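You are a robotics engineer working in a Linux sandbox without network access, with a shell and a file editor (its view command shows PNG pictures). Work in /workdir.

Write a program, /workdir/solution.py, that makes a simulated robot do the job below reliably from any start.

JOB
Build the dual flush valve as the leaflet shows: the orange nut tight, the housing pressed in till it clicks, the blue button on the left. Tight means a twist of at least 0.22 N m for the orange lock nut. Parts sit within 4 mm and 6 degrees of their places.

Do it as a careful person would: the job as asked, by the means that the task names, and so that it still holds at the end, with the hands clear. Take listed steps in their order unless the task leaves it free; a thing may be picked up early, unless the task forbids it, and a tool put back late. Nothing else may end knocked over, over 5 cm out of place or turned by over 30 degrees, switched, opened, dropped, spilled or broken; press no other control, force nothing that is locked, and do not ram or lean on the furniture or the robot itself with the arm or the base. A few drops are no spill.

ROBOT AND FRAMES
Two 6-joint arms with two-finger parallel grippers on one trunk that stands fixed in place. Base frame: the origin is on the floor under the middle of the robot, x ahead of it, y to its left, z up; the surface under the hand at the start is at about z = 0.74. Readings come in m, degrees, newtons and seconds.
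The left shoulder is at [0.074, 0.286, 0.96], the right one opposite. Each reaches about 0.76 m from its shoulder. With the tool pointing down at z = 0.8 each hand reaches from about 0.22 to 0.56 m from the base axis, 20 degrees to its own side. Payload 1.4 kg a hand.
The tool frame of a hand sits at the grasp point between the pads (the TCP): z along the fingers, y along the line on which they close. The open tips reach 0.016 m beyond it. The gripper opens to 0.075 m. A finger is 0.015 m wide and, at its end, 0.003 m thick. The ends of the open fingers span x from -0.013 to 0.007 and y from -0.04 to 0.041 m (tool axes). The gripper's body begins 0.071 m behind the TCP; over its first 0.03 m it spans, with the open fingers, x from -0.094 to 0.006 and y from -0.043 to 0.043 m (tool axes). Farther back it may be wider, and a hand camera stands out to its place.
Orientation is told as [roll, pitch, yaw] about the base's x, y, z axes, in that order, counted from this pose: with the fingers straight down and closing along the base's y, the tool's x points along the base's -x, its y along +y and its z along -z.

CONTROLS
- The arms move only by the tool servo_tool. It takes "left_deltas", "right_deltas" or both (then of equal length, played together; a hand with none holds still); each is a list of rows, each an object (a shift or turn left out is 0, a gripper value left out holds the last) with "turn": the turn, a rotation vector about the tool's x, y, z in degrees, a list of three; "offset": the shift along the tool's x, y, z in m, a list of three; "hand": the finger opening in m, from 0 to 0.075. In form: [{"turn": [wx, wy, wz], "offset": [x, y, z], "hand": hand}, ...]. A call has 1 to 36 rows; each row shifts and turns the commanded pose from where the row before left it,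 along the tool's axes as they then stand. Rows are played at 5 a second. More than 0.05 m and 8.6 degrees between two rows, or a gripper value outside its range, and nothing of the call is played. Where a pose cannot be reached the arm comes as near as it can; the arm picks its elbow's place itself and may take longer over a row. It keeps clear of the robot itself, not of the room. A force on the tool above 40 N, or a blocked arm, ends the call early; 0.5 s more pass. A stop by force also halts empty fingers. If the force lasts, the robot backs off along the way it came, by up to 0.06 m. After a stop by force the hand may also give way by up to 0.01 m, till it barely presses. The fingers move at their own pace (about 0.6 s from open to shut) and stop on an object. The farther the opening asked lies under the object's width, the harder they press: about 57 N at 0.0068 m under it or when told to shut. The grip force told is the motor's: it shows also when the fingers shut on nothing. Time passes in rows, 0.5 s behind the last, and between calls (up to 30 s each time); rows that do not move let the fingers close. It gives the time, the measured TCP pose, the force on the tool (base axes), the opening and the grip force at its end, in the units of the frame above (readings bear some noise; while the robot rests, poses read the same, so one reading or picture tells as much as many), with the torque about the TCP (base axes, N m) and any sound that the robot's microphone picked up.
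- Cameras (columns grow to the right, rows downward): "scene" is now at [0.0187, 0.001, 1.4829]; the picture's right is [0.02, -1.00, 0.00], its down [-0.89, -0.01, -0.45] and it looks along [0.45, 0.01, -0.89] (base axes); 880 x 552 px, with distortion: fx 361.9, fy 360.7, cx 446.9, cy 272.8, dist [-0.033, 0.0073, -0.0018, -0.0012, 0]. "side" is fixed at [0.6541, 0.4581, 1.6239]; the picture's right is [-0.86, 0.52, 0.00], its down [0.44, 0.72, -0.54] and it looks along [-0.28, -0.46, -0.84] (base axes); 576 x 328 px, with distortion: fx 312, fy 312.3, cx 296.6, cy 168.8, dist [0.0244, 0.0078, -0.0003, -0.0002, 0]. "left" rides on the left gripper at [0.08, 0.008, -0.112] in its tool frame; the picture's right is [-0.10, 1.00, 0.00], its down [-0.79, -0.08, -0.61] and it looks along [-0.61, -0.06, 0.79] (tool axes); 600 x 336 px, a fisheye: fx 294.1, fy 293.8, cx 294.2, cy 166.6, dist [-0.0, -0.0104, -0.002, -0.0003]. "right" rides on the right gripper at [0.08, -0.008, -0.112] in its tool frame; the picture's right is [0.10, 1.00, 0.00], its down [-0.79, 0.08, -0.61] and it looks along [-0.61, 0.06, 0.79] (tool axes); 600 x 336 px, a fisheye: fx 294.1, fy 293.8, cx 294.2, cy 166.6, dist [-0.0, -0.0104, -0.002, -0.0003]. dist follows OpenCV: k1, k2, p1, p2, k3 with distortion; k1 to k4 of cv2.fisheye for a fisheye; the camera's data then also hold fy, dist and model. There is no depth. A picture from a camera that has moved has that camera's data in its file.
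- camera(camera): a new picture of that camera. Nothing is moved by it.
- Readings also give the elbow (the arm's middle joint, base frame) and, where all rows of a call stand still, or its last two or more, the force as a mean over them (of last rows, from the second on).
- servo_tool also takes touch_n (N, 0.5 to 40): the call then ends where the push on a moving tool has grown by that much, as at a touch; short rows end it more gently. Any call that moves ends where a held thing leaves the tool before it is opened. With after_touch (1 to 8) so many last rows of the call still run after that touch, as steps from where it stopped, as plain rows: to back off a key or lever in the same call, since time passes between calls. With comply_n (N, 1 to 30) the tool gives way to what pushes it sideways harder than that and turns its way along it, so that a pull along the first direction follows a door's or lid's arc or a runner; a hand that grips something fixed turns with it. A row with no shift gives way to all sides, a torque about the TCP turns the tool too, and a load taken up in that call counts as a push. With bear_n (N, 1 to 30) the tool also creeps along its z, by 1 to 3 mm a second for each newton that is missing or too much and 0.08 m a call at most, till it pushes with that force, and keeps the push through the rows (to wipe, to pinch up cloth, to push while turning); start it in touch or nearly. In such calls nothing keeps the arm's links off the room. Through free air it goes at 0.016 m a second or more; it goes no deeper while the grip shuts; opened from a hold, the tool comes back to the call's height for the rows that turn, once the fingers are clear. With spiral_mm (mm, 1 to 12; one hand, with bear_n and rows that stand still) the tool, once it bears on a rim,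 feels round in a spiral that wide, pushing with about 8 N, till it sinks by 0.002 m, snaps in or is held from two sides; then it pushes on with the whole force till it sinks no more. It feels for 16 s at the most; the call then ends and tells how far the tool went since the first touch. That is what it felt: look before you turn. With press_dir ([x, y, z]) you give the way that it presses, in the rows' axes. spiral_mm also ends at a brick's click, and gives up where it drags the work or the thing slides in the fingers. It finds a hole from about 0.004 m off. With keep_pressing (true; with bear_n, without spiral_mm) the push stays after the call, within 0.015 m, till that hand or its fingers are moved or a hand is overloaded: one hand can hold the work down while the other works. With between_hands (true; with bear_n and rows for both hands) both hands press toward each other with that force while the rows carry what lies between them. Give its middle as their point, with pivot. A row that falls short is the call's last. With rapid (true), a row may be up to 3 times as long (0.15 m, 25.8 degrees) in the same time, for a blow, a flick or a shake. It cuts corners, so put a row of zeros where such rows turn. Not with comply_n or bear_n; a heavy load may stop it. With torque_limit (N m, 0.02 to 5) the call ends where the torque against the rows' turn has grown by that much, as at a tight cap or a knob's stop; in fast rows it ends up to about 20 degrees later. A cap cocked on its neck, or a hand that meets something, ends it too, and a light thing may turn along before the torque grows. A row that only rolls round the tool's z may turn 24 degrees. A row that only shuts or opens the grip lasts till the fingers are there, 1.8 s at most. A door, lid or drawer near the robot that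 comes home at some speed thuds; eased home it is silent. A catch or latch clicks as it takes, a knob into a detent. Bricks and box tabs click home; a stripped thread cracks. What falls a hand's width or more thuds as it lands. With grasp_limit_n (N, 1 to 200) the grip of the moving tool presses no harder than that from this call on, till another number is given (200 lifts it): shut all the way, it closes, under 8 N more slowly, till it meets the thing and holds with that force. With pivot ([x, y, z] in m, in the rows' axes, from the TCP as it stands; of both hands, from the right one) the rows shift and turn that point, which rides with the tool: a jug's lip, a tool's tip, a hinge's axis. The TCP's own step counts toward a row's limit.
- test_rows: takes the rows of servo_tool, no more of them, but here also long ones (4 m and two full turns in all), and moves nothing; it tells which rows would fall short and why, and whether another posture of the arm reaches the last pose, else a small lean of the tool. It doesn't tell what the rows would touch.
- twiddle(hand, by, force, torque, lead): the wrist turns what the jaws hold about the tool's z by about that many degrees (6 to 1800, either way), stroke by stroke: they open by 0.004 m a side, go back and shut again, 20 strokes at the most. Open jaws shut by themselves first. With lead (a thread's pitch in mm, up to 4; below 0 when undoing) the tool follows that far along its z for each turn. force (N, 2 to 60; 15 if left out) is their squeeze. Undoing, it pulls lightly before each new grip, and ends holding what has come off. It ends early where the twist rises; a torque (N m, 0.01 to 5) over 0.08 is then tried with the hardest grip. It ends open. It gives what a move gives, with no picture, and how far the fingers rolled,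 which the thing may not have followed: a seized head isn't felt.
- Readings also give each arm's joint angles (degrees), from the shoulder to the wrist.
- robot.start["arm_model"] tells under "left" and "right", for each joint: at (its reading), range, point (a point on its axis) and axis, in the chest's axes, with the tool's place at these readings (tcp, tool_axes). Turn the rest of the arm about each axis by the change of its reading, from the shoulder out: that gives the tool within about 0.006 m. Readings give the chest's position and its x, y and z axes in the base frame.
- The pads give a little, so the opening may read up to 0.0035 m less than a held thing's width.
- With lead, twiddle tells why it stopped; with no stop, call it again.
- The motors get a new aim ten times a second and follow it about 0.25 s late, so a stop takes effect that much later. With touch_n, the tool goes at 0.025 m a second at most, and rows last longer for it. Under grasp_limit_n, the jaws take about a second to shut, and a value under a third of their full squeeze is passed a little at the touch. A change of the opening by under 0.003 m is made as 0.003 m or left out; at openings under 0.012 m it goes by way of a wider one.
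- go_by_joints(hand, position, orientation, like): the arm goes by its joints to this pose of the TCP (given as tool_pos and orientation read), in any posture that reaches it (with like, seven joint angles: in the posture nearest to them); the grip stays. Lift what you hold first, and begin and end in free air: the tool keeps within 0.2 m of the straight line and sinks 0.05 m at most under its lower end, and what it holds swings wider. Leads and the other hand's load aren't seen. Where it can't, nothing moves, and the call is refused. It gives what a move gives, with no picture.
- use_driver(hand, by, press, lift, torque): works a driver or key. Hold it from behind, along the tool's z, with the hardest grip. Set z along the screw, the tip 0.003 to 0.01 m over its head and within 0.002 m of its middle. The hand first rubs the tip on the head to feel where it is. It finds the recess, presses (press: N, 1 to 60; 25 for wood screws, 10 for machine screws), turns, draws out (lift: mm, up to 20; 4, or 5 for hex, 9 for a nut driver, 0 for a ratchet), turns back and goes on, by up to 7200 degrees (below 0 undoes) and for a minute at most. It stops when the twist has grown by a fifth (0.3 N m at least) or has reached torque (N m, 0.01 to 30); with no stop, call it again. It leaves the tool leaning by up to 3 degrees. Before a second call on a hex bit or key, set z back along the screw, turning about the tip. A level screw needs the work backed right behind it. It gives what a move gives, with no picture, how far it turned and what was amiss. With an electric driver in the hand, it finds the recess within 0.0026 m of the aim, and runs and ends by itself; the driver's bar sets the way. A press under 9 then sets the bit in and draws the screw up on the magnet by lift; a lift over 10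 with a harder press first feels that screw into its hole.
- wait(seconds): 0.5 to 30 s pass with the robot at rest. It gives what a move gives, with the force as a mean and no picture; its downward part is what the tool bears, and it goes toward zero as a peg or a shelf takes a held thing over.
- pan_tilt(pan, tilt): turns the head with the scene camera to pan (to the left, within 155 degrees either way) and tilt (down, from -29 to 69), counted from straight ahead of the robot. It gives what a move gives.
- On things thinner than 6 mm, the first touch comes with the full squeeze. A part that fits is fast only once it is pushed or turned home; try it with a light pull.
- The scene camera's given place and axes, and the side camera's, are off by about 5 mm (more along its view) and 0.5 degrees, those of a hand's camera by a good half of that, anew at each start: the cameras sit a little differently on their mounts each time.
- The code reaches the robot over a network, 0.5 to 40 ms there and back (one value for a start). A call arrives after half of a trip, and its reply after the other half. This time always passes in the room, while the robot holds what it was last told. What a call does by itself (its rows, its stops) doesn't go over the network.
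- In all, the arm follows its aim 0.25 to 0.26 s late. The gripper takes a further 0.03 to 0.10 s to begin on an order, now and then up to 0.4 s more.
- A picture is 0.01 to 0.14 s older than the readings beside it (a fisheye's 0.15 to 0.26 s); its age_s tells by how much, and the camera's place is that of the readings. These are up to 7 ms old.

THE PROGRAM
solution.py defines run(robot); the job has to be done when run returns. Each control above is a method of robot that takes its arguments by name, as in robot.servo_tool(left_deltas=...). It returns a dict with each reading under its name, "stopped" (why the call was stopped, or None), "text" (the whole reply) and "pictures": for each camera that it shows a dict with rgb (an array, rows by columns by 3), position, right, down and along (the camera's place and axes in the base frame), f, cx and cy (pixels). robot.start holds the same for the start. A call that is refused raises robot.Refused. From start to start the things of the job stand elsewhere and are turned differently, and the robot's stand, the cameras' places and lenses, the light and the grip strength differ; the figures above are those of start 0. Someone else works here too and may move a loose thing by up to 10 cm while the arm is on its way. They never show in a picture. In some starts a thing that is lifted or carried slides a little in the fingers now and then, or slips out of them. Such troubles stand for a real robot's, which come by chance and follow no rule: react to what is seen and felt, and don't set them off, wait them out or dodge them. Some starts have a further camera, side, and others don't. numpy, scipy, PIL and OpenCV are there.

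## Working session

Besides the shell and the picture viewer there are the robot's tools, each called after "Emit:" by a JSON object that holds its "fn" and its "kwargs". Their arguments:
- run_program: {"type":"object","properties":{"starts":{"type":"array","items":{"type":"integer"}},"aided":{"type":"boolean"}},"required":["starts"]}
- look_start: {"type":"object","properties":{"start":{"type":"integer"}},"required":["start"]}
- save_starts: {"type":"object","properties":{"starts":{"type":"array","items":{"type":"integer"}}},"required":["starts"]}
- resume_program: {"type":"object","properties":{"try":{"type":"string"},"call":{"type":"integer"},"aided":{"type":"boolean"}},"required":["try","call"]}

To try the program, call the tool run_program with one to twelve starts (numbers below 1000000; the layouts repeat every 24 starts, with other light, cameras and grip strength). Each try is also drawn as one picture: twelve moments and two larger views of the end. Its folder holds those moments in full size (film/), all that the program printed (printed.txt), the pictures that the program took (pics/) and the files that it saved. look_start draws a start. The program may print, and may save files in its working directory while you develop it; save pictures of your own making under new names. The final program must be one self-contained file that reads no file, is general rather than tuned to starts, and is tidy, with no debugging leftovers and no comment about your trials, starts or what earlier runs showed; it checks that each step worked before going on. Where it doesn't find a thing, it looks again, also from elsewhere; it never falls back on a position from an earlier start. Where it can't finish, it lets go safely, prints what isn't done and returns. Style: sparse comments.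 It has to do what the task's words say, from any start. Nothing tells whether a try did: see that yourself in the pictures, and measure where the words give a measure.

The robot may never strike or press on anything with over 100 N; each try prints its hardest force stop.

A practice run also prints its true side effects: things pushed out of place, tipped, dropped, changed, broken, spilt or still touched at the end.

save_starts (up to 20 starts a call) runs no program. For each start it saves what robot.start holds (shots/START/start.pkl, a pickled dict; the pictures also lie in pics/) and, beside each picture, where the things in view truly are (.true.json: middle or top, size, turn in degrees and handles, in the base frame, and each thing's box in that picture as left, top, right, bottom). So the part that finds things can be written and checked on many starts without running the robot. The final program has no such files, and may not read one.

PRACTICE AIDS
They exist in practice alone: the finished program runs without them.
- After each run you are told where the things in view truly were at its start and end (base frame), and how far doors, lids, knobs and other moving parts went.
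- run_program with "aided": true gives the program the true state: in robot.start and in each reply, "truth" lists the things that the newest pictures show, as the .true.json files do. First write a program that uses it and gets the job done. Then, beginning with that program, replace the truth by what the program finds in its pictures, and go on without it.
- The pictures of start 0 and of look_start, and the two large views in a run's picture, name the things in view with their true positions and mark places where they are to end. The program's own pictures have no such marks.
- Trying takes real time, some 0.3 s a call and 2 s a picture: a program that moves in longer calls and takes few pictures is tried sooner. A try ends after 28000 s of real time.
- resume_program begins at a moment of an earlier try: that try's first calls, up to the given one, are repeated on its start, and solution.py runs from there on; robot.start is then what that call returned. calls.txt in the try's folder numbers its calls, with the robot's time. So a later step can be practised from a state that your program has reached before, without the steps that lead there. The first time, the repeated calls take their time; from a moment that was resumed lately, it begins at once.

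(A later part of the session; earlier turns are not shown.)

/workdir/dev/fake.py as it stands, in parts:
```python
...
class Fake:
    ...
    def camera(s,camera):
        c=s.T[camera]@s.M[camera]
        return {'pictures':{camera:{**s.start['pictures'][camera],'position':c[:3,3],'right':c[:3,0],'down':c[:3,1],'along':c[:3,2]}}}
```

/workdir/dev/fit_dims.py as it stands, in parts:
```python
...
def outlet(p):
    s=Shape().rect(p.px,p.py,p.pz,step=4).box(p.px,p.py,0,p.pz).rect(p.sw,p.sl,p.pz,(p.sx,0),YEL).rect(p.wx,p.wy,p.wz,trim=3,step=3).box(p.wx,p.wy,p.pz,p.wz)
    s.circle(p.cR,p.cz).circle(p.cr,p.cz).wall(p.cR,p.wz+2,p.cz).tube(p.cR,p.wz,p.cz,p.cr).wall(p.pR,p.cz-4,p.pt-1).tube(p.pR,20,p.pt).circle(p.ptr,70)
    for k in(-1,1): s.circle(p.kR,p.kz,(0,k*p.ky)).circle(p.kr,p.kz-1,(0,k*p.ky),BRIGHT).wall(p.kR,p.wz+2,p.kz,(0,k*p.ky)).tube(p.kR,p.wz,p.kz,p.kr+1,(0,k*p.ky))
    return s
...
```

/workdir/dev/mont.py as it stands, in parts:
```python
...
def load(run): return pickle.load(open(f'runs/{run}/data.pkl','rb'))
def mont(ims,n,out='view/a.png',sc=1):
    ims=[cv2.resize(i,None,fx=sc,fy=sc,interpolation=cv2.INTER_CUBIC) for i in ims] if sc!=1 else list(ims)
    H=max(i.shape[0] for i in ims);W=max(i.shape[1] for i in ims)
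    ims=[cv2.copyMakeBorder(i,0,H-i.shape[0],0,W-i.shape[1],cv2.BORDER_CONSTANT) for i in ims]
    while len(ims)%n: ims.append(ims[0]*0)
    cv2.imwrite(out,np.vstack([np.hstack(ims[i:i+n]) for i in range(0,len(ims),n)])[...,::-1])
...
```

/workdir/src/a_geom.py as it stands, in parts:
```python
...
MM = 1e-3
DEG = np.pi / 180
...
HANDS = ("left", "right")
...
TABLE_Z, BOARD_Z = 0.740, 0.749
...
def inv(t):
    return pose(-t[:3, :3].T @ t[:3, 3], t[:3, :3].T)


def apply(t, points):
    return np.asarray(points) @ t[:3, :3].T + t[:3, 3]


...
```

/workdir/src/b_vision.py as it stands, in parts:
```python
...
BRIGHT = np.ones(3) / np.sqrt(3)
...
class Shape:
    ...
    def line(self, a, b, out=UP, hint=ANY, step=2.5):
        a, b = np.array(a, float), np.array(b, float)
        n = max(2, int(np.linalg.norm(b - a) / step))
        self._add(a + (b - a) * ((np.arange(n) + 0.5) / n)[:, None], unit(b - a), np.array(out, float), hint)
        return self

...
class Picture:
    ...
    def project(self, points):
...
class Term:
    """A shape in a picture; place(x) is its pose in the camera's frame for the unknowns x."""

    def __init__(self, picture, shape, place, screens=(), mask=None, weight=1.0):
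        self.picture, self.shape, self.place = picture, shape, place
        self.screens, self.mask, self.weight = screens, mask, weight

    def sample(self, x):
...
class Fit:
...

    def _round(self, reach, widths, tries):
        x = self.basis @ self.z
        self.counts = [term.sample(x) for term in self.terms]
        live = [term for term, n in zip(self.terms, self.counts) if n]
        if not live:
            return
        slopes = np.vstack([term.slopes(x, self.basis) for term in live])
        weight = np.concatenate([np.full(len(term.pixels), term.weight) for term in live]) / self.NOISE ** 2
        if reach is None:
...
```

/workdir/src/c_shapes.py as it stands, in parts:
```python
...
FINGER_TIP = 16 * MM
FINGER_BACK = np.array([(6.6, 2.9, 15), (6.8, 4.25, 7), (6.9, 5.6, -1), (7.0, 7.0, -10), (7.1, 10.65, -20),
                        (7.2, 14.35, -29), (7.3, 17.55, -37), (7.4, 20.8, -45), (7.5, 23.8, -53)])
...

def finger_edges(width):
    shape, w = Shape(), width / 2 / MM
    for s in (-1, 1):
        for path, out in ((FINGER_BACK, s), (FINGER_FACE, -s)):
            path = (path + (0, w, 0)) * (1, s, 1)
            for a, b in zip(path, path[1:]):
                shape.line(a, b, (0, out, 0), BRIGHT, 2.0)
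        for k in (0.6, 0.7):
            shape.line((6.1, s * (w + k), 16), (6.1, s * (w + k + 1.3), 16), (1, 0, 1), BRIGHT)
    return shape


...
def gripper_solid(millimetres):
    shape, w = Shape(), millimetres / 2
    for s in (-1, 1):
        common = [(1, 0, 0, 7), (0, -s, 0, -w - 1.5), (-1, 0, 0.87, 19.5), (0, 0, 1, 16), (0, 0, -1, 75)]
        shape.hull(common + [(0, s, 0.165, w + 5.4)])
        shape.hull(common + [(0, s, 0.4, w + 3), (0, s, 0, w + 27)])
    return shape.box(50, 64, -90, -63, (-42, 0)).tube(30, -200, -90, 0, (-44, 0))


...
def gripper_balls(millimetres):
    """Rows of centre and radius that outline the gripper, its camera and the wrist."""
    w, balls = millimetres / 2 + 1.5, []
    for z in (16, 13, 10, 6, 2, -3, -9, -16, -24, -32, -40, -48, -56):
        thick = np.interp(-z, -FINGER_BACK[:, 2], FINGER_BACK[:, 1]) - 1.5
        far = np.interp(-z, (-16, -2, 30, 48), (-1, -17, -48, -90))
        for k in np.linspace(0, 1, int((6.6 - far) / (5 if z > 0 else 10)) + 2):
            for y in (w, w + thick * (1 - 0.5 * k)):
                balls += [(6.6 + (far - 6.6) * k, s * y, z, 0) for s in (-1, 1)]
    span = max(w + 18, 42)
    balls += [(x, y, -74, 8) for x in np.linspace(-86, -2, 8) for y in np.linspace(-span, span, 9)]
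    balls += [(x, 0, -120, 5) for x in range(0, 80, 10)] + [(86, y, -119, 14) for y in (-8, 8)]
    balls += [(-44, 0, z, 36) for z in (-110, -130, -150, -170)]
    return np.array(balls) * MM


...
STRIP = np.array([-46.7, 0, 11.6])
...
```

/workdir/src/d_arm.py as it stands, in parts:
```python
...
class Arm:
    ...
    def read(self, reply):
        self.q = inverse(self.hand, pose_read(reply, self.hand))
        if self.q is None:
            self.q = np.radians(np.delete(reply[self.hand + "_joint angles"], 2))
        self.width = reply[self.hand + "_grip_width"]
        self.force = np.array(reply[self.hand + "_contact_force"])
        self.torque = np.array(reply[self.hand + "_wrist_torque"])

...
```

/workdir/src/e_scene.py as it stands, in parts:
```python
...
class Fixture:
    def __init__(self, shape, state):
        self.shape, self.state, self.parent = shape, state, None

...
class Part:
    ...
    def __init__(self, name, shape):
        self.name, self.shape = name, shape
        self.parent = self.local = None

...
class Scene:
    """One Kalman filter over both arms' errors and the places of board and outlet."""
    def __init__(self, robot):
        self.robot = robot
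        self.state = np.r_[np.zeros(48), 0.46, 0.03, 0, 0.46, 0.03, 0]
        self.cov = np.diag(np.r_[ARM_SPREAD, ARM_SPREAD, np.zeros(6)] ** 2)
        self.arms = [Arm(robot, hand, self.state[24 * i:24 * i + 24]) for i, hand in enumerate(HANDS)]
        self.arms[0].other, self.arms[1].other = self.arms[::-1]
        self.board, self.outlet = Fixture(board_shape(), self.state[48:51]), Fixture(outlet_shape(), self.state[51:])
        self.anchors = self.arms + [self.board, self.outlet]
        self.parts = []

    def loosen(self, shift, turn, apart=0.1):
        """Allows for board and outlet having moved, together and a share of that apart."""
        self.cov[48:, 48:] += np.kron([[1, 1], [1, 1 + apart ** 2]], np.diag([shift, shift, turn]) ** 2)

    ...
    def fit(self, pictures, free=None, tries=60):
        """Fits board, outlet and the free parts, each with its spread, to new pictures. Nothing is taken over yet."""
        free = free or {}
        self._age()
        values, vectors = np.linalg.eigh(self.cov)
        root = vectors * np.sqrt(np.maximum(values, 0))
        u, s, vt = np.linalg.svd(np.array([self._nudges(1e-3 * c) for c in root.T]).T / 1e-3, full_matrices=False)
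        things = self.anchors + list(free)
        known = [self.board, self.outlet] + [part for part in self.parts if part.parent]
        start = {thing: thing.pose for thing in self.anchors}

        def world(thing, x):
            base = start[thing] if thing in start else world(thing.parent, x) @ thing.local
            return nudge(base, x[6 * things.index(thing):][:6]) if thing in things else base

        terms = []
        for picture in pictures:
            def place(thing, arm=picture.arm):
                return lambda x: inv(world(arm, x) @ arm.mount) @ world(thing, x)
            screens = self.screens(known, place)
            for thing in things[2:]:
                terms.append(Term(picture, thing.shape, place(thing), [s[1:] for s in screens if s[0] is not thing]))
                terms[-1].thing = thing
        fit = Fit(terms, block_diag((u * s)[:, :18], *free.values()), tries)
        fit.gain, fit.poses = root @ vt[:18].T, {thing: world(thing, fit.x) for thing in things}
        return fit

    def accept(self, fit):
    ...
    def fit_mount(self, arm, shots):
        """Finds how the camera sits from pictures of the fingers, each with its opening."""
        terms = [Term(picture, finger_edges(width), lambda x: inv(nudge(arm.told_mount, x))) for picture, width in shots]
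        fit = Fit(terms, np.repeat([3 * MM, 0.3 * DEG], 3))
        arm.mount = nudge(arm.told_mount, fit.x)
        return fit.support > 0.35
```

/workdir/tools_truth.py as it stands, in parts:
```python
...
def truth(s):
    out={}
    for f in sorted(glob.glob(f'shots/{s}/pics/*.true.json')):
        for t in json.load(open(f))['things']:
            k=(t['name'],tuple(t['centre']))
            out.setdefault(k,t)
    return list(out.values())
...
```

View /workdir/start0/pics/000_scene.png

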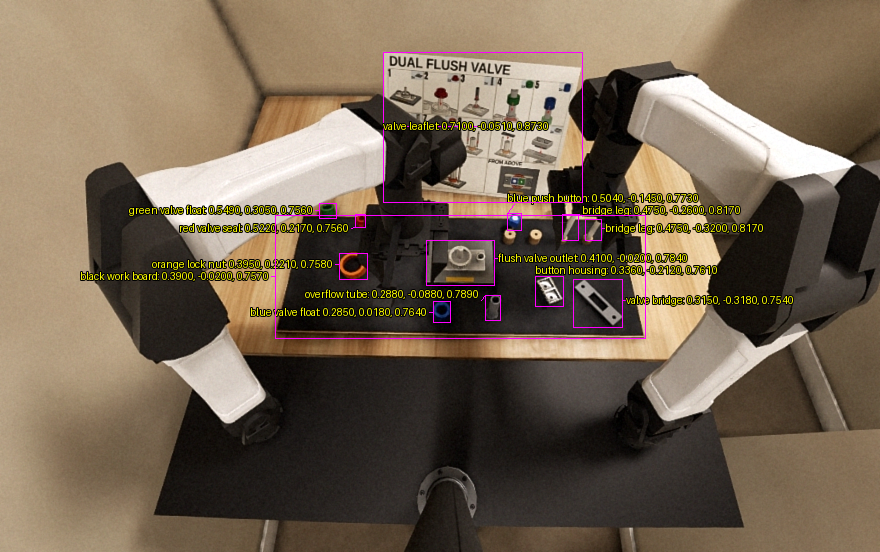

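```bash
cd /workdir && cat tools_truth.py dev/mont.py && python -c "
import pickle
d=pickle.load(open('runs/009_start2/data.pkl','rb'))
for t in d['start']['truth']: print(t)
print(d['start'].keys())
" && ls view runs/009_start2 runs/009_start2/*/ | head -80
```

```text
import json,glob,sys
def truth(s):
    out={}
    for f in sorted(glob.glob(f'shots/{s}/pics/*.true.json')):
        for t in json.load(open(f))['things']:
            k=(t['name'],tuple(t['centre']))
            out.setdefault(k,t)
    return list(out.values())
if __name__=='__main__':
    T={s:truth(s) for s in range(24)}
    names=sorted({t['name'] for s in T for t in T[s]})
    for n in names:
        print(n)
        for s in T:
            print('  ',s,' | '.join(f"{t['centre']} y{t['yaw']} t{t['tilt']} z{t['foot_top_z']} {t['size'] if s<2 else ''} {[k for k in t if k not in ('name','centre','size','yaw','tilt','foot_top_z','box')] or ''}" for t in T[s] if t['name']==n))
import sys,pickle,cv2,numpy as np
def load(run): return pickle.load(open(f'runs/{run}/data.pkl','rb'))
def mont(ims,n,out='view/a.png',sc=1):
    ims=[cv2.resize(i,None,fx=sc,fy=sc,interpolation=cv2.INTER_CUBIC) for i in ims] if sc!=1 else list(ims)
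    H=max(i.shape[0] for i in ims);W=max(i.shape[1] for i in ims)
    ims=[cv2.copyMakeBorder(i,0,H-i.shape[0],0,W-i.shape[1],cv2.BORDER_CONSTANT) for i in ims]
    while len(ims)%n: ims.append(ims[0]*0)
    cv2.imwrite(out,np.vstack([np.hstack(ims[i:i+n]) for i in range(0,len(ims),n)])[...,::-1])
def grid(im,x0,y0,x1,y1,sc=3,gam=0.6,st=20):
    c=im[y0:y1,x0:x1]; c=(255*(c/255.)**gam).astype(np.uint8)
    c=cv2.resize(c,None,fx=sc,fy=sc,interpolation=cv2.INTER_CUBIC)
    for x in range(-(-x0//st)*st,x1,st):
        X=int((x-x0+.5)*sc); cv2.putText(c,str(x),(X-12,12),0,0.4,(0,255,255),1)
        for y in range(-(-y0//st)*st,y1,st): cv2.circle(c,(X,int((y-y0+.5)*sc)),1,(0,255,255),-1)
    for y in range(-(-y0//st)*st,y1,st): cv2.putText(c,str(y),(0,int((y-y0+.5)*sc)+4),0,0.4,(0,255,255),1)
    return c
{'name': 'red valve seal', 'centre': [0.413, -0.048, 0.756], 'size': [0.036, 0.034, 0.015], 'yaw': -43.0, 'tilt': 0, 'foot_top_z': [0.749, 0.764]}
{'name': 'overflow tube', 'centre': [0.637, 0.251, 0.789], 'size': [0.028, 0.027, 0.08], 'yaw': 30.0, 'tilt': 0, 'foot_top_z': [0.749, 0.829]}
{'name': 'green valve float', 'centre': [0.394, 0.227, 0.759], 'size': [0.035, 0.033, 0.02], 'yaw': 167.0, 'tilt': 0, 'foot_top_z': [0.749, 0.769]}
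{'name': 'blue valve float', 'centre': [0.396, 0.358, 0.764], 'size': [0.035, 0.033, 0.03], 'yaw': 15.0, 'tilt': 0, 'foot_top_z': [0.749, 0.779]}
{'name': 'float cage', 'centre': [0.611, 0.143, 0.79], 'size': [0.05, 0.048, 0.082], 'yaw': -128.0, 'tilt': 0, 'foot_top_z': [0.749, 0.831]}
{'name': 'bridge leg', 'centre': [0.575, -0.26, 0.817], 'size': [0.012, 0.012, 0.136], 'yaw': -90.0, 'tilt': 0, 'foot_top_z': [0.749, 0.885]}
{'name': 'bridge leg', 'centre': [0.575, -0.32, 0.817], 'size': [0.012, 0.012, 0.136], 'yaw': -90.0, 'tilt': 0, 'foot_top_z': [0.749, 0.885]}
{'name': 'valve bridge', 'centre': [0.365, 0.064, 0.754], 'size': [0.112, 0.032, 0.011], 'yaw': -45.0, 'tilt': 0, 'foot_top_z': [0.749, 0.76]}
{'name': 'blue push button', 'centre': [0.514, -0.139, 0.773], 'size': [0.023, 0.023, 0.048], 'yaw': 63.0, 'tilt': 0, 'foot_top_z': [0.749, 0.797]}
{'name': 'green push button', 'centre': [0.463, -0.193, 0.773], 'size': [0.023, 0.023, 0.048], 'yaw': -34.0, 'tilt': 0, 'foot_top_z': [0.749, 0.797]}
{'name': 'orange lock nut', 'centre': [0.484, 0.376, 0.757], 'size': [0.058, 0.058, 0.019], 'yaw': 51.0, 'tilt': 16, 'foot_top_z': [0.737, 0.777]}
{'name': 'button housing', 'centre': [0.388, -0.175, 0.761], 'size': [0.06, 0.034, 0.024], 'yaw': -57.0, 'tilt': 0, 'foot_top_z': [0.749, 0.773]}
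{'name': 'black work board', 'centre': [0.49, -0.02, 0.757], 'size': [0.78, 0.3, 0.035], 'yaw': -90.0, 'tilt': 0, 'foot_top_z': [0.74, 0.775]}
{'name': 'flush valve outlet', 'centre': [0.51, -0.02, 0.784], 'size': [0.15, 0.11, 0.07], 'yaw': -90.0, 'tilt': 0, 'foot_top_z': [0.749, 0.819]}
dict_keys(['stopped', 'text', 'clock', 'left_tool_pos', 'left_orientation', 'left_contact_force', 'left_wrist_torque', 'left_grip_width', 'left_grasp_force', 'left_joint angles', 'left_elbow', 'right_tool_pos', 'right_orientation', 'right_contact_force', 'right_wrist_torque', 'right_grip_width', 'right_grasp_force', 'right_joint angles', 'right_elbow', 'chest position', 'chest axes', 'truth', 'pictures', 'arm_model'])
runs/009_start2:
calls.txt
data.pkl
film
film.png
pics
printed.txt
solution.py

runs/009_start2/film/:
00_0s.png
01_7s.png
02_13s.png
03_23s.png
04_31s.png
05_40s.png
06_47s.png
07_54s.png
08_59s.png
09_67s.png
10_78s.png
11_78s.png

runs/009_start2/pics/:
000_left.json
000_left.png
000_right.json
000_right.png
000_scene.json
000_scene.png
000_side.json
000_side.png
004_left.json
004_left.png
006_left.json
006_left.png
010_right.json
010_right.png
012_right.json
012_right.png
015_left.json
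015_left.png
017_left.json
017_left.png
020_left.json
020_left.png
022_left.json
022_left.png
025_left.json
025_left.png
030_right.json
030_right.png
032_right.json
032_right.png
035_right.json
035_right.png
038_right.json
038_right.png
040_right.json
040_right.png

view:
a.png
b.png
d0.png
d1.png
d10.png
d11.png
d12.png
d13.png
d14.png
d15.png
d16.png
d17.png
d18.png
d19.png
d2.png
d20.png
d21.png
d22.png
```

```bash
cd /workdir && python - <<'E'
import re
s=open('src/c_shapes.py').read()
a=s.index('FINGER_BACK = '); b=s.index('def finger_edges')
s=s[:a]+'''FINGER_BACK = np.array([(6.6, 3.0, 15), (6.65, 3.7, 11), (6.7, 4.35, 7), (6.75, 5.8, -1), (6.8, 7.2, -10),
                        (6.9, 11.0, -20), (7.0, 14.8, -29), (7.05, 18.05, -37), (7.1, 21.3, -45), (7.2, 24.45, -53)])
FINGER_FACE = np.array([(-5.8, 0.1, 14), (-11.1, 0.1, 8), (-16.3, 0.1, 2), (-25.7, 0.7, -8), (-35.5, 1.4, -19),
                        (-44.7, 1.9, -30)])


'''+s[b:]
s=s.replace('''        for k in (0.6, 0.7):
            shape.line((6.1, s * (w + k), 16), (6.1, s * (w + k + 1.3), 16), (1, 0, 1), BRIGHT)''','''        for k in (0.6, 0.7, 0.8):
            shape.line((6.6, s * (w + k), 16), (6.6, s * (w + k + 1.3), 16), (1, 0, 1), BRIGHT)''')
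s=s.replace("(0, -s, 0, -w - 1.5), (-1, 0, 0.87, 19.5)","(0, -s, 0, -w), (-1, 0, 0.9, 18.4)")
s=s.replace("w, balls = millimetres / 2 + 1.5, []","w, balls = millimetres / 2, []")
s=s.replace("FINGER_BACK[:, 1]) - 1.5","FINGER_BACK[:, 1])")
s=s.replace("np.interp(-z, (-16, -2, 30, 48), (-1, -17, -48, -90))","np.interp(-z, (-16, -2, 30, 48), (-4, -16.5, -46, -90))")
open('src/c_shapes.py','w').write(s)
s=open('src/e_scene.py').read().replace('fit.support > 0.35','fit.support > 0.5'); open('src/e_scene.py','w').write(s)
E
cat dev/fit_finger.py
python - <<'E'
import sys; sys.path+=['/workdir/dev']
from vis import *
d=load('009_start2')
ims=[np.asarray(s['pic']['rgb'])[::-1,::-1] for s in d['shots'] if s['tag']=='survey']
mont([(255*(i/255.)**.7).astype(np.uint8) for i in ims],3)
E
```

```text
exec(open('dev/vis.py').read())
ZS=[15,11,7,-1,-10,-20,-29,-37,-45,-53]; TH=np.array([2.9,3.6,4.25,5.6,7,10.65,14.35,17.55,20.8,23.8]); XN=6.6
ZI=[14,8,2,-8,-19,-30]; XI=np.array([-1,-5,-9,-16,-23,-30.])
def dims(d): return TH+d[:10],XI+d[10:16],XN+d[16]+d[17]*(np.array(ZS)-16)/-70,d[18:24]
def make(d,w):
    sh=Shape(); th,xi,xn,yi=dims(d)
    for s in(-1,1):
        for i in range(9): sh.line((xn[i],s*(w+th[i]),ZS[i]),(xn[i+1],s*(w+th[i+1]),ZS[i+1]),(0,s,0),BRIGHT,2.)
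        for i in range(5): sh.line((xi[i],s*(w+yi[i]),ZI[i]),(xi[i+1],s*(w+yi[i+1]),ZI[i+1]),(0,-s,0),BRIGHT,2.)
        for k in range(3): sh.line((xn[0]+d[24],s*(w+.6+.1*k),16),(xn[0]+d[24],s*(w+1.9+.1*k),16),(1,0,1),BRIGHT,2.)
    return sh
groups=[]
for s in(0,2,5,7,13,17,20):
    d=load(f'009_start{s}')
    for h in HANDS: groups.append((h,[(x['pic'],x['w'][h]) for x in d['shots'] if x['cam']==h][:2]))
S=load('006_start9')['shots']
groups.append(('left',[(S[i]['pic'],S[i]['read']['left_grip_width']) for i in (3,4,5,7)]))
groups.append(('right',[(S[i]['pic'],S[i]['read']['right_grip_width']) for i in (24,25,26,28)]))
N=25; G=len(groups); sp=np.r_[[2]*10,[6]*6,.5,4,[1.]*6,2,np.tile([3*MM]*3+[.3*DEG]*3,G)]
x=np.zeros(len(sp)); terms=[]
for g,(h,ps) in enumerate(groups):
    c=N+6*g; ts=[]
    for data,w in ps:
        p=Picture(data)
        ts.append(Term(p,make(np.zeros(N),w*500),lambda x,h=h:inv(nudge(mount0(h),x))))
        terms.append(DimTerm(p,lambda x,w=w:make(x[:N],w*500),lambda x,h=h,c=c:inv(nudge(mount0(h),x[c:c+6])),range(c,c+6),range(N)))
    x[c:c+6]=Fit(ts,sp[c:c+6]).x
for it in range(8):
    f=Fit(terms,sp,0,x); x=f.x
print(*dims(x),x[24],f.support,np.median(abs(f.miss)),sep='\n')
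M=x[N:].reshape(-1,6)/([MM]*3+[DEG]*3); print(M.mean(0),M.std(0)); print(np.sqrt(np.diag(f.cov))[N:N+6]/([MM]*3+[DEG]*3)); print(np.sqrt(np.diag(f.cov))[:N])
print(np.round(f.supports,2))
mont([draw([terms[i]],x,4,(294,170,190,130))[::-1,::-1] for i in (8,9,10,11)],2)
```

View /workdir/view/a.png

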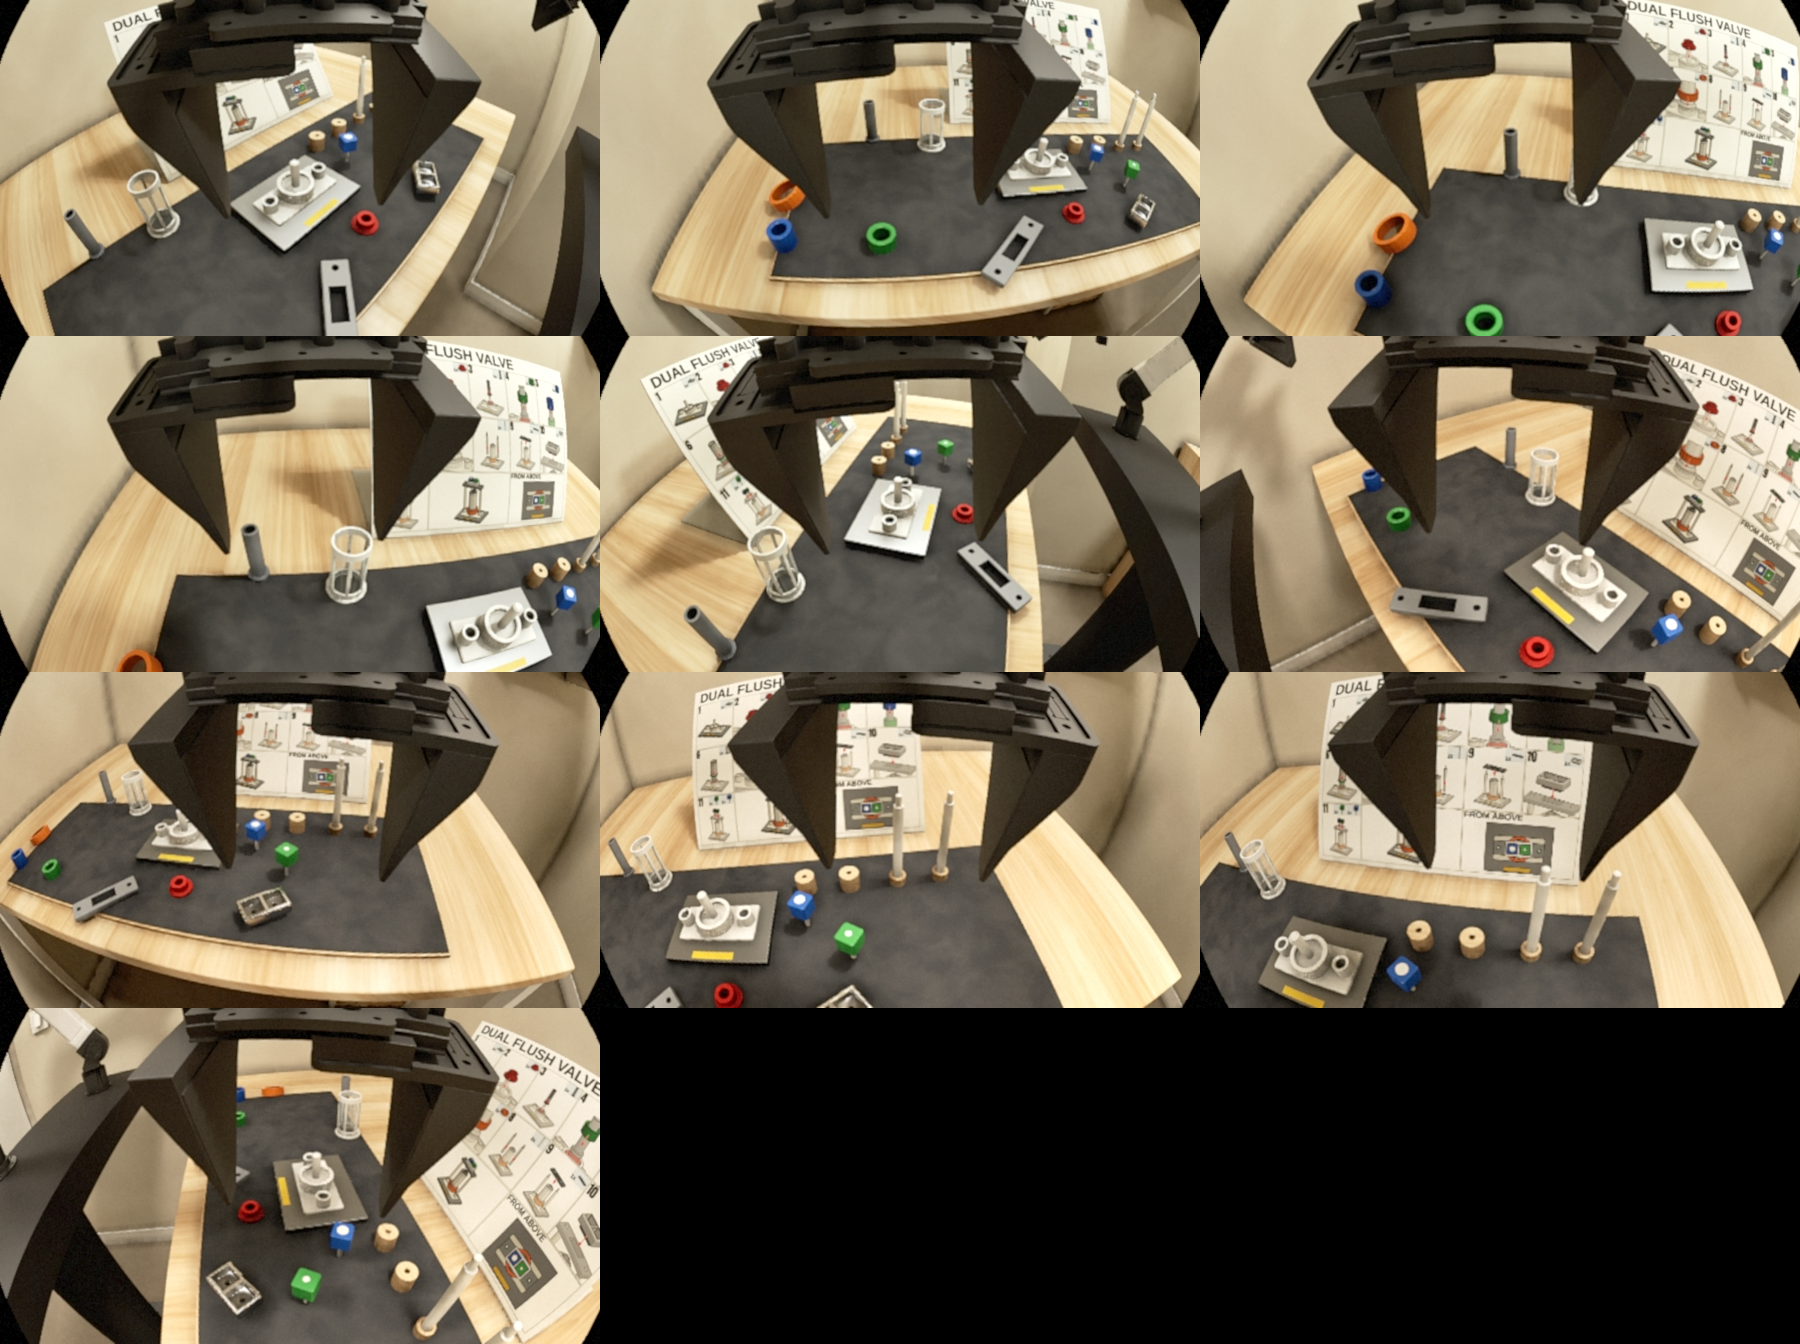

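```bash
cd /workdir && cat >> src/e_scene.py <<'E'

    def sight(self, picture):
        """Finds the outlet anew by its yellow strip."""
        arm, kept, best = picture.arm, (self.state.copy(), self.cov.copy()), (0.0, None)
        ends = (STRIP + [[0, 30, 0], [0, -30, 0]]) * MM

        def expected(change):
            self.state += change
            pixels = picture.project(apply(inv(arm.pose @ arm.mount) @ self.outlet.pose, ends)).ravel()
            self.state -= change
            return pixels

        for pixels in strip_ends(picture, arm.pose @ arm.mount):
            self.loosen(0.05, 5 * DEG, 0.02)
            mean = self.state.copy()
            for _ in range(4):
                here = expected(0)
                slopes = np.array([expected(step) - here for step in 1e-5 * np.eye(54)]).T / 1e-5
                gain = self.cov @ slopes.T @ np.linalg.inv(slopes @ self.cov @ slopes.T + 9 * np.eye(4))
                self.state[:] = mean + gain @ (pixels.ravel() - here + slopes @ (self.state - mean))
            self.cov -= gain @ slopes @ self.cov
            fit = self.fit([picture], tries=200)
            if fit.count(self.outlet) > 120 and fit.backing(self.outlet) > max(best[0], 0.4):
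                self.accept(fit)
                best = fit.backing(self.outlet), (self.state.copy(), self.cov.copy(), picture.camera)
            self.state[:], self.cov = kept[0], kept[1].copy()
        if best[1]:
            self.state[:], self.cov, picture.camera = best[1]
        return best[1] is not None


def strip_ends(picture, camera):
    """For each yellow patch of about the strip's size, the pixels of its left and right end."""
    red, green, blue = np.moveaxis(picture.rgb, 2, 0)
    yellow = (np.minimum(red, green) - blue) / (np.maximum(red, green) + 20)
    raised = yellow - cv2.morphologyEx(yellow, cv2.MORPH_OPEN, np.ones((25, 25), np.uint8))
    labels, count = ndimage.label((raised > 0.2) & (green > 0.65 * red) & (red > 0.8 * green))
    for label in 1 + np.flatnonzero(np.bincount(labels.ravel())[1:] > 40):
        pixels = np.argwhere(labels == label)[:, ::-1]
        rays = picture.rays(pixels) @ camera[:3, :3].T
        spots = camera[:3, 3] + rays * ((BOARD_Z + STRIP[2] * MM - camera[2, 3]) / np.minimum(rays[:, 2:], -0.1))
        middle = spots.mean(0)
        sizes, axes = np.linalg.eigh(np.cov(spots[:, :2].T))
        width, length = np.sqrt(12 * np.abs(sizes))
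        if 0.04 < length < 0.08 and 0.005 < width < 0.018 and middle[0] < 0.62:
            half = np.r_[axes[:, 1], 0] * np.sign(axes[1, 1]) * length / 2
            yield picture.project(apply(inv(camera), [middle + half, middle - half]))
E
python - <<'E'
s=open('/workdir/src/b_vision.py').read()
s=s.replace('''    def __init__(self, picture, shape, place, screens=(), mask=None, weight=1.0):
        self.picture, self.shape, self.place = picture, shape, place
        self.screens, self.mask, self.weight = screens, mask, weight
''','''    def __init__(self, picture, shape, place, screens=(), mask=None, weight=1.0, thing=None):
        self.picture, self.shape, self.place = picture, shape, place
        self.screens, self.mask, self.weight, self.thing = screens, mask, weight, thing
''')
s=s.replace('''    def _round(self, reach, widths, tries):''','''    def count(self, thing):
        return sum(n for term, n in zip(self.terms, self.counts) if term.thing is thing)

    def backing(self, thing):
        """How well the pictures show this thing's edges where they were laid, from 0 to 1."""
        total = sum(n * s for term, n, s in zip(self.terms, self.counts, self.supports) if term.thing is thing)
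        return total / max(self.count(thing), 1)

    def _round(self, reach, widths, tries):''')
open('/workdir/src/b_vision.py','w').write(s)
s=open('/workdir/src/e_scene.py').read()
s=s.replace('''                terms.append(Term(picture, thing.shape, place(thing), [s[1:] for s in screens if s[0] is not thing]))
                terms[-1].thing = thing
''','''                others = [screen[1:] for screen in screens if screen[0] is not thing]
                terms.append(Term(picture, thing.shape, place(thing), others, thing=thing))
''')
s=s.replace("        self.parts = []\n","        self.parts = []\n        self.loosen(0.05, 2 * DEG, 0.02)\n")
open('/workdir/src/e_scene.py','w').write(s)
E
cat > dev/replay.py <<'E'
exec(open('/workdir/dev/vis.py').read())
class R: pass
def replay(run,verbose=True):
    d=load(run); r=R(); r.start=d['start']; sc=Scene(r); pics=[]; mounts={h:[] for h in HANDS}; seen=set()
    for s in d['shots']:
        for a in sc.arms: a.q=s['q'][a.hand]; a.width=s['w'][a.hand]
        a=sc.arms[HANDS.index(s['cam'])]; p=Picture(s['pic']); p.arm=a; p.width=a.width
        if s['tag']=='mount':
            mounts[a.hand].append((p,a.width))
            if len(mounts[a.hand])==2: sc.fit_mount(a,mounts[a.hand])
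            continue
        t=time.time()
        if a.hand not in seen:
            ok=sc.sight(p)
            if ok: seen.add(a.hand); pics.append(p)
            if verbose: print(a.hand,'sight',ok,sc.state[48:]/[MM,MM,DEG,MM,MM,DEG],round(time.time()-t,1))
            continue
        f=sc.fit([p],tries=200); sc.accept(f); pics.append(p); p.fit=f
        if verbose: print(a.hand,f.counts,np.round(f.supports,2),round(np.linalg.norm(f.z),1),sc.state[48:]/[MM,MM,DEG,MM,MM,DEG],round(time.time()-t,1))
    return d,sc,pics
if __name__=='__main__':
    for s in (0,2,5,7,13,17,20):
        d,sc,pics=replay(f'009_start{s}')
        print(s,[t['centre'] for t in d['start']['truth'] if 'outlet' in t['name']])
E
python dev/replay.py
```

```text
left sight True [402.16 -21.27   0.18 402.88 -20.4    0.15] 0.3
left [535, 413] [0.5  0.46] 2.3 [406.45 -21.75   0.34 406.43 -20.61   0.32] 0.2
left [340, 623] [0.46 0.47] 1.4 [405.71 -19.97   0.54 405.75 -18.91   0.52] 0.2
left [404, 594] [0.46 0.44] 1.2 [405.6  -18.62   0.74 405.6  -17.57   0.74] 0.2
left [452, 593] [0.41 0.41] 1.7 [405.5  -18.25   0.82 405.5  -17.26   0.82] 0.2
0 [[0.41, -0.02, 0.784]]
left sight True [500.97 -29.83  -3.08 500.67 -29.06  -3.09] 0.3
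left [524, 410] [0.59 0.58] 2.5 [504.59 -27.04  -0.46 504.48 -26.27  -0.47] 0.2
left [311, 623] [0.55 0.63] 2.0 [504.38 -24.17   0.2  504.24 -23.43   0.18] 0.2
left [381, 574] [0.58 0.57] 0.7 [504.26 -23.37   0.29 504.15 -22.72   0.28] 0.2
left [435, 594] [0.5  0.56] 2.2 [504.36 -22.     0.53 504.24 -21.43   0.54] 0.2
right sight True [508.88 -17.34   0.69 508.69 -17.49   0.7 ] 0.3
right [538, 351] [0.55 0.55] 1.5 [507.97 -19.68  -0.03 507.72 -19.64  -0.02] 0.2
right [425, 622] [0.52 0.62] 1.4 [507.51 -21.8   -0.4  507.28 -21.88  -0.39] 0.2
right [438, 595] [0.54 0.65] 1.1 [507.89 -21.98  -0.4  507.7  -22.08  -0.39] 0.2
right [394, 595] [0.52 0.56] 2.0 [507.53 -22.22  -0.48 507.31 -22.33  -0.48] 0.2
2 [[0.51, -0.02, 0.784]]
left sight False [460.  30.   0. 460.  30.   0.] 0.0
left sight True [468.13 126.27  -0.24 468.11 126.57  -0.24] 0.3
left [344, 622] [0.49 0.55] 1.1 [472.39 130.01   0.52 472.42 130.26   0.51] 0.2
left [402, 596] [0.48 0.51] 1.5 [472.22 129.84   0.36 472.3  129.97   0.36] 0.2
left [453, 596] [0.45 0.45] 1.3 [471.17 130.62   0.26 471.19 130.71   0.26] 0.2
right sight True [456.51 138.38   1.57 456.15 138.15   1.59] 0.5
right [540, 405] [0.5  0.58] 1.1 [457.83 137.04   0.59 457.52 136.95   0.61] 0.2
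right [415, 622] [0.49 0.67] 1.4 [458.73 135.15   0.15 458.45 135.09   0.17] 0.2
right [440, 562] [0.5  0.68] 0.6 [459.5  135.27   0.11 459.29 135.24   0.13] 0.2
right [398, 595] [0.56 0.55] 1.2 [459.39 135.2    0.09 459.13 135.17   0.1 ] 0.2
5 [[0.46, 0.13, 0.784]]
left sight True [526.91 121.99  -3.48 527.05 122.74  -3.49] 0.3
left [529, 586] [0.59 0.57] 3.9 [516.87 121.11  -1.48 517.17 121.68  -1.5 ] 0.2
left [311, 622] [0.57 0.63] 1.2 [517.2  122.25  -1.29 517.4  122.76  -1.31] 0.2
left [333, 521] [0.56 0.58] 1.1 [517.38 123.26  -1.15 517.57 123.76  -1.16] 0.2
left [442, 599] [0.54 0.52] 1.8 [517.58 125.52  -0.92 517.67 125.96  -0.92] 0.2
right sight True [518.63 127.6   -1.11 518.28 127.53  -1.11] 0.3
right [520, 304] [0.58 0.53] 1.1 [516.48 129.2   -0.31 516.28 129.48  -0.32] 0.2
right [434, 622] [0.52 0.62] 1.2 [516.58 128.43  -0.52 516.41 128.59  -0.52] 0.2
right [441, 613] [0.56 0.62] 0.9 [516.3  129.1   -0.35 516.15 129.15  -0.35] 0.2
right [349, 595] [0.55 0.57] 0.6 [515.82 129.24  -0.31 515.65 129.28  -0.33] 0.2
7 [[0.51, 0.13, 0.784]]
left sight True [400.86  30.03   0.51 401.04  31.11   0.49] 0.5
left [527, 341] [0.52 0.51] 1.8 [402.18  30.57   0.29 401.96  31.64   0.26] 0.2
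left [342, 622] [0.48 0.55] 1.3 [401.59  32.31   0.57 401.43  33.33   0.55] 0.2
left [410, 613] [0.49 0.5 ] 1.1 [401.76  33.59   0.77 401.7   34.48   0.76] 0.2
left [452, 594] [0.41 0.45] 1.8 [401.11  33.77   0.84 401.07  34.61   0.83] 0.2
13 [[0.41, 0.03, 0.784]]
left sight True [526.81 -60.21   2.3  526.72 -59.46   2.29] 0.3
left [550, 316] [0.57 0.67] 1.3 [523.72 -63.37   1.05 523.57 -62.52   1.04] 0.2
left [399, 621] [0.54 0.67] 1.6 [524.   -63.66   0.71 523.98 -63.07   0.69] 0.2
left [439, 594] [0.59 0.63] 1.4 [525.01 -64.57   0.54 525.01 -64.03   0.54] 0.2
left [449, 593] [0.55 0.59] 1.7 [525.47 -62.96   0.82 525.4  -62.41   0.82] 0.2
right sight True [505.66 -81.11  -2.27 505.63 -81.11  -2.26] 0.3
right [532, 193] [0.57 0.6 ] 2.9 [506.92 -80.44  -0.66 507.04 -80.26  -0.64] 0.2
right [369, 621] [0.56 0.69] 0.7 [507.   -80.87  -0.74 507.12 -80.71  -0.73] 0.2
right [438, 620] [0.58 0.71] 0.9 [507.21 -80.69  -0.69 507.26 -80.51  -0.7 ] 0.2
right [316, 595] [0.53 0.61] 0.8 [507.57 -80.77  -0.68 507.54 -80.59  -0.69] 0.2
17 [[0.51, -0.07, 0.784]]
left sight True [504.84 -80.24  -3.22 504.53 -80.33  -3.24] 0.3
left [541, 578] [0.49 0.56] 2.6 [512.1  -76.72  -0.44 512.02 -76.95  -0.46] 0.3
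left [264, 607] [0.44 0.61] 1.8 [510.84 -76.16  -0.28 510.72 -76.27  -0.31] 0.2
left [360, 613] [0.42 0.62] 0.9 [511.12 -75.54  -0.15 511.01 -75.56  -0.18] 0.2
left [459, 598] [0.41 0.52] 2.0 [511.47 -74.57  -0.   511.36 -74.66  -0.02] 0.2
right sight True [517.28 -71.02   0.38 517.39 -71.29   0.37] 0.3
right [421, 444] [0.51 0.63] 1.1 [516.78 -69.89   0.46 517.13 -70.17   0.45] 0.2
right [409, 613] [0.43 0.68] 1.3 [517.01 -70.29   0.35 517.32 -70.51   0.33] 0.2
right [460, 628] [0.46 0.67] 1.1 [517.06 -70.44   0.31 517.28 -70.53   0.28] 0.2
right [266, 578] [0.5 0.7] 1.5 [517.06 -70.75   0.22 517.15 -70.76   0.18] 0.2
20 []
```

```bash
cd /workdir && cat > dev/t1.py <<'E'
exec(open('/workdir/dev/replay.py').read().split("if __name__")[0])
ims=[]
for s,ii in((0,(1,3)),(5,(2,6)),(7,(2,7)),(13,(1,2)),(17,(2,6)),(20,(2,6))):
    d=load(f'009_start{s}'); S=[x for x in d['shots'] if x['tag']=='survey']
    ims+=[np.asarray(S[i]['pic']['rgb'])[::-1,::-1][:] for i in ii]
mont(ims,3)
E
python dev/t1.py
```

```text
(no output)
```

View /workdir/view/a.png

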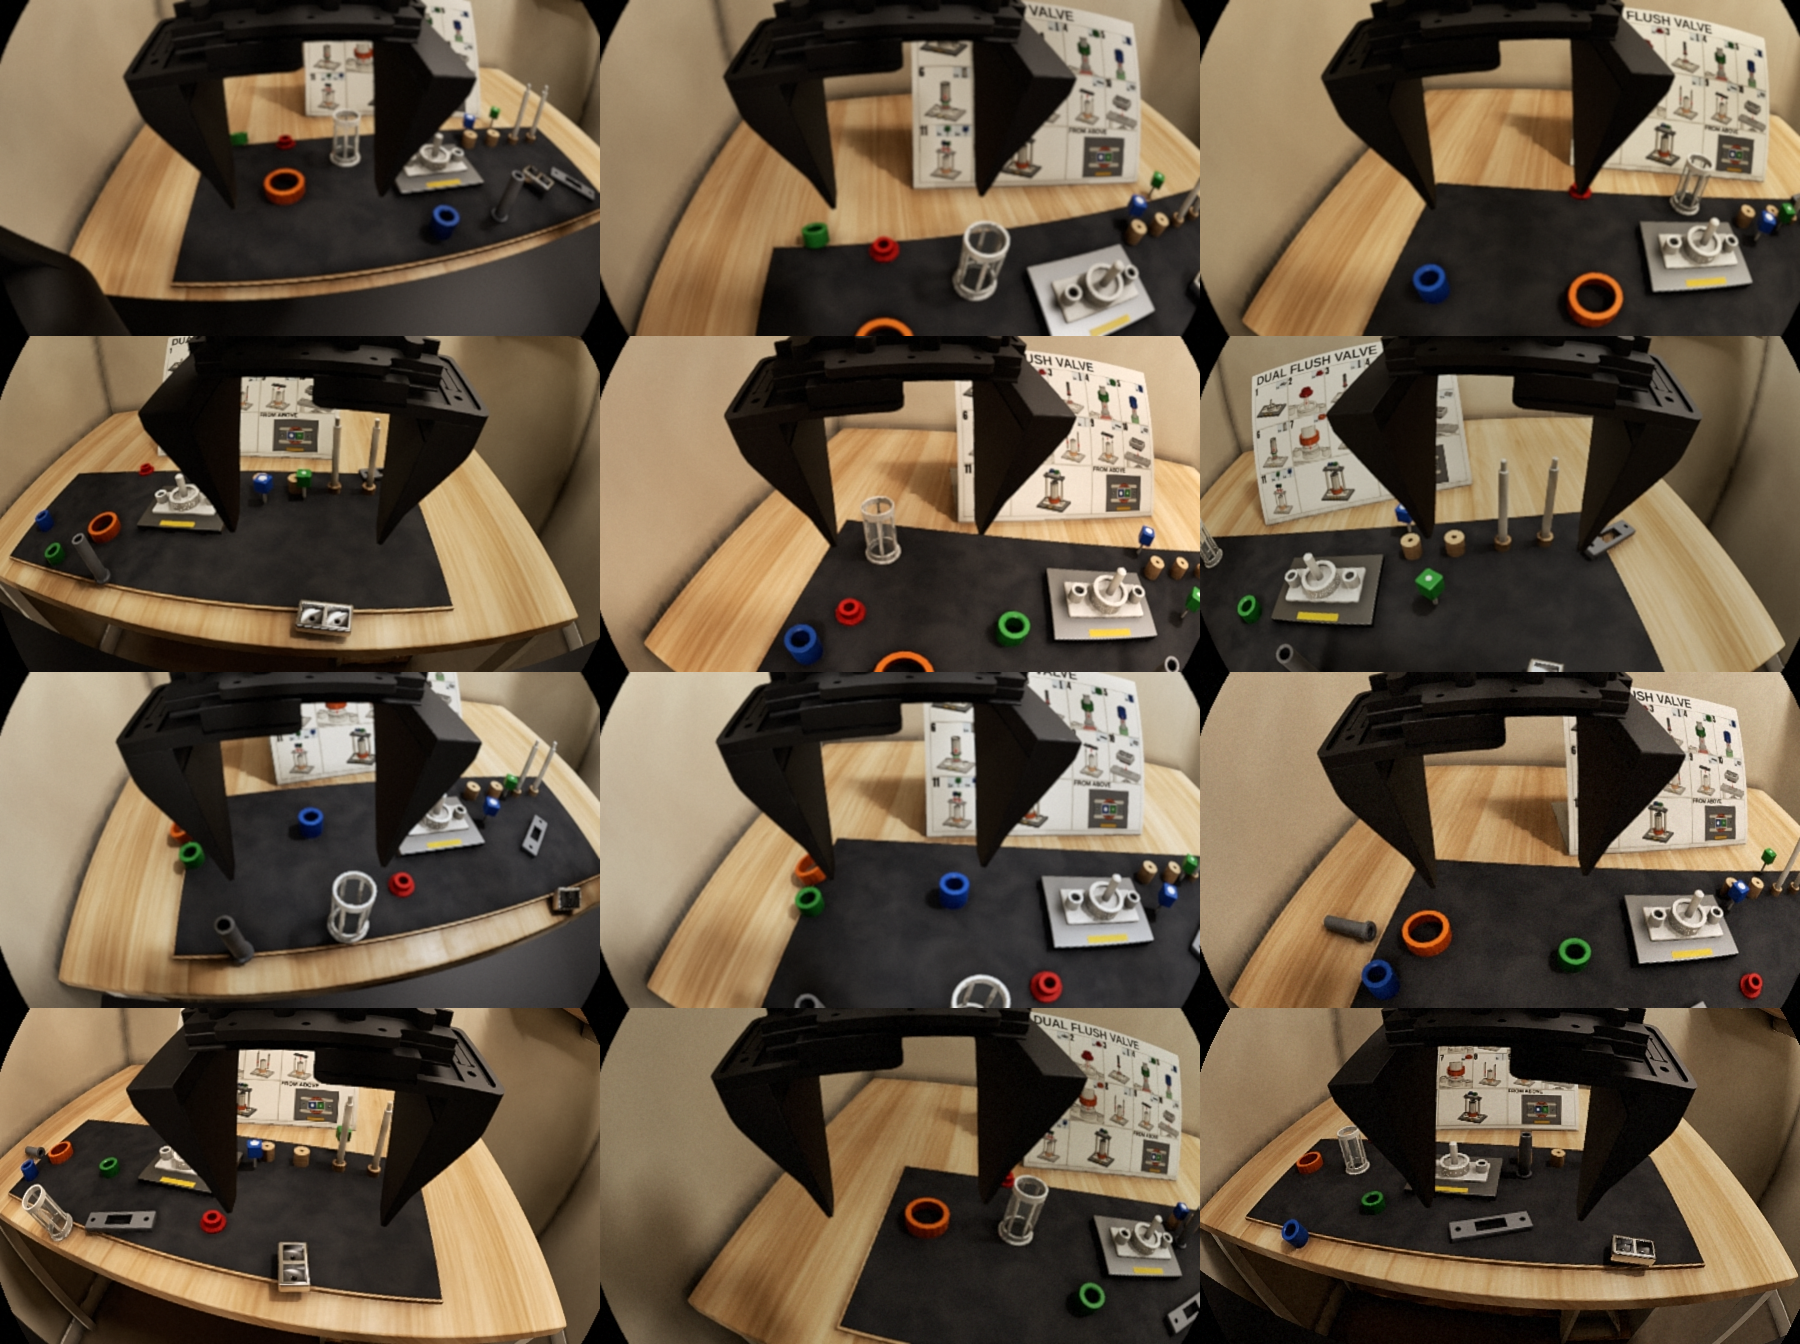

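```bash
cd /workdir && python - <<'E'
import sys; sys.path+=['/workdir']
from tools_truth import *
import numpy as np
for s in range(24):
    T=truth(s); o=[t for t in T if 'outlet' in t['name']]
    if not o: continue
    o=np.array(o[0]['centre'])
    print(s,o[:2],[(t['name'].split()[-1],(np.array(t['centre'])[:2]*1000-o[:2]*1000).round().astype(int).tolist(),t['tilt'],t['foot_top_z']) for t in T if (t['tilt']>1 or t['foot_top_z'][0]<.748) and 'board' not in t['name'] and 'leaf' not in t['name']])
E
```

```text
0 [ 0.41 -0.02] [('float', [139, 325], 23, [0.738, 0.774]), ('button', [144, -237], 0, [0.74, 0.788])]
1 [0.41 0.03] []
2 [ 0.51 -0.02] [('nut', [-26, 396], 16, [0.737, 0.777])]
3 [ 0.41 -0.02] [('float', [-184, 318], 18, [0.738, 0.772])]
4 [ 0.51 -0.07] []
5 [0.46 0.13] [('housing', [-184, -227], 3, [0.74, 0.765])]
6 [ 0.46 -0.07] []
7 [0.51 0.13] [('bridge', [55, -398], 8, [0.74, 0.767])]
8 [0.41 0.08] []
9 [ 0.41 -0.07] []
10 [0.46 0.08] []
11 [0.41 0.08] [('tube', [145, 297], 0, [0.74, 0.82])]
12 [0.46 0.03] []
13 [0.41 0.03] [('nut', [50, 395], 17, [0.738, 0.777]), ('housing', [-187, -193], 28, [0.736, 0.773])]
14 [0.41 0.03] []
15 [0.46 0.08] []
16 [ 0.46 -0.02] []
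17 [ 0.51 -0.07] [('tube', [-35, 442], 93, [0.732, 0.771]), ('cage', [-193, 160], 13, [0.738, 0.833])]
18 [0.46 0.13] [('bridge', [77, -396], 18, [0.74, 0.766])]
19 [0.51 0.03] []
21 [0.41 0.03] []
22 [ 0.41 -0.07] []
23 [0.41 0.03] [('float', [-186, 116], 18, [0.739, 0.78])]
```

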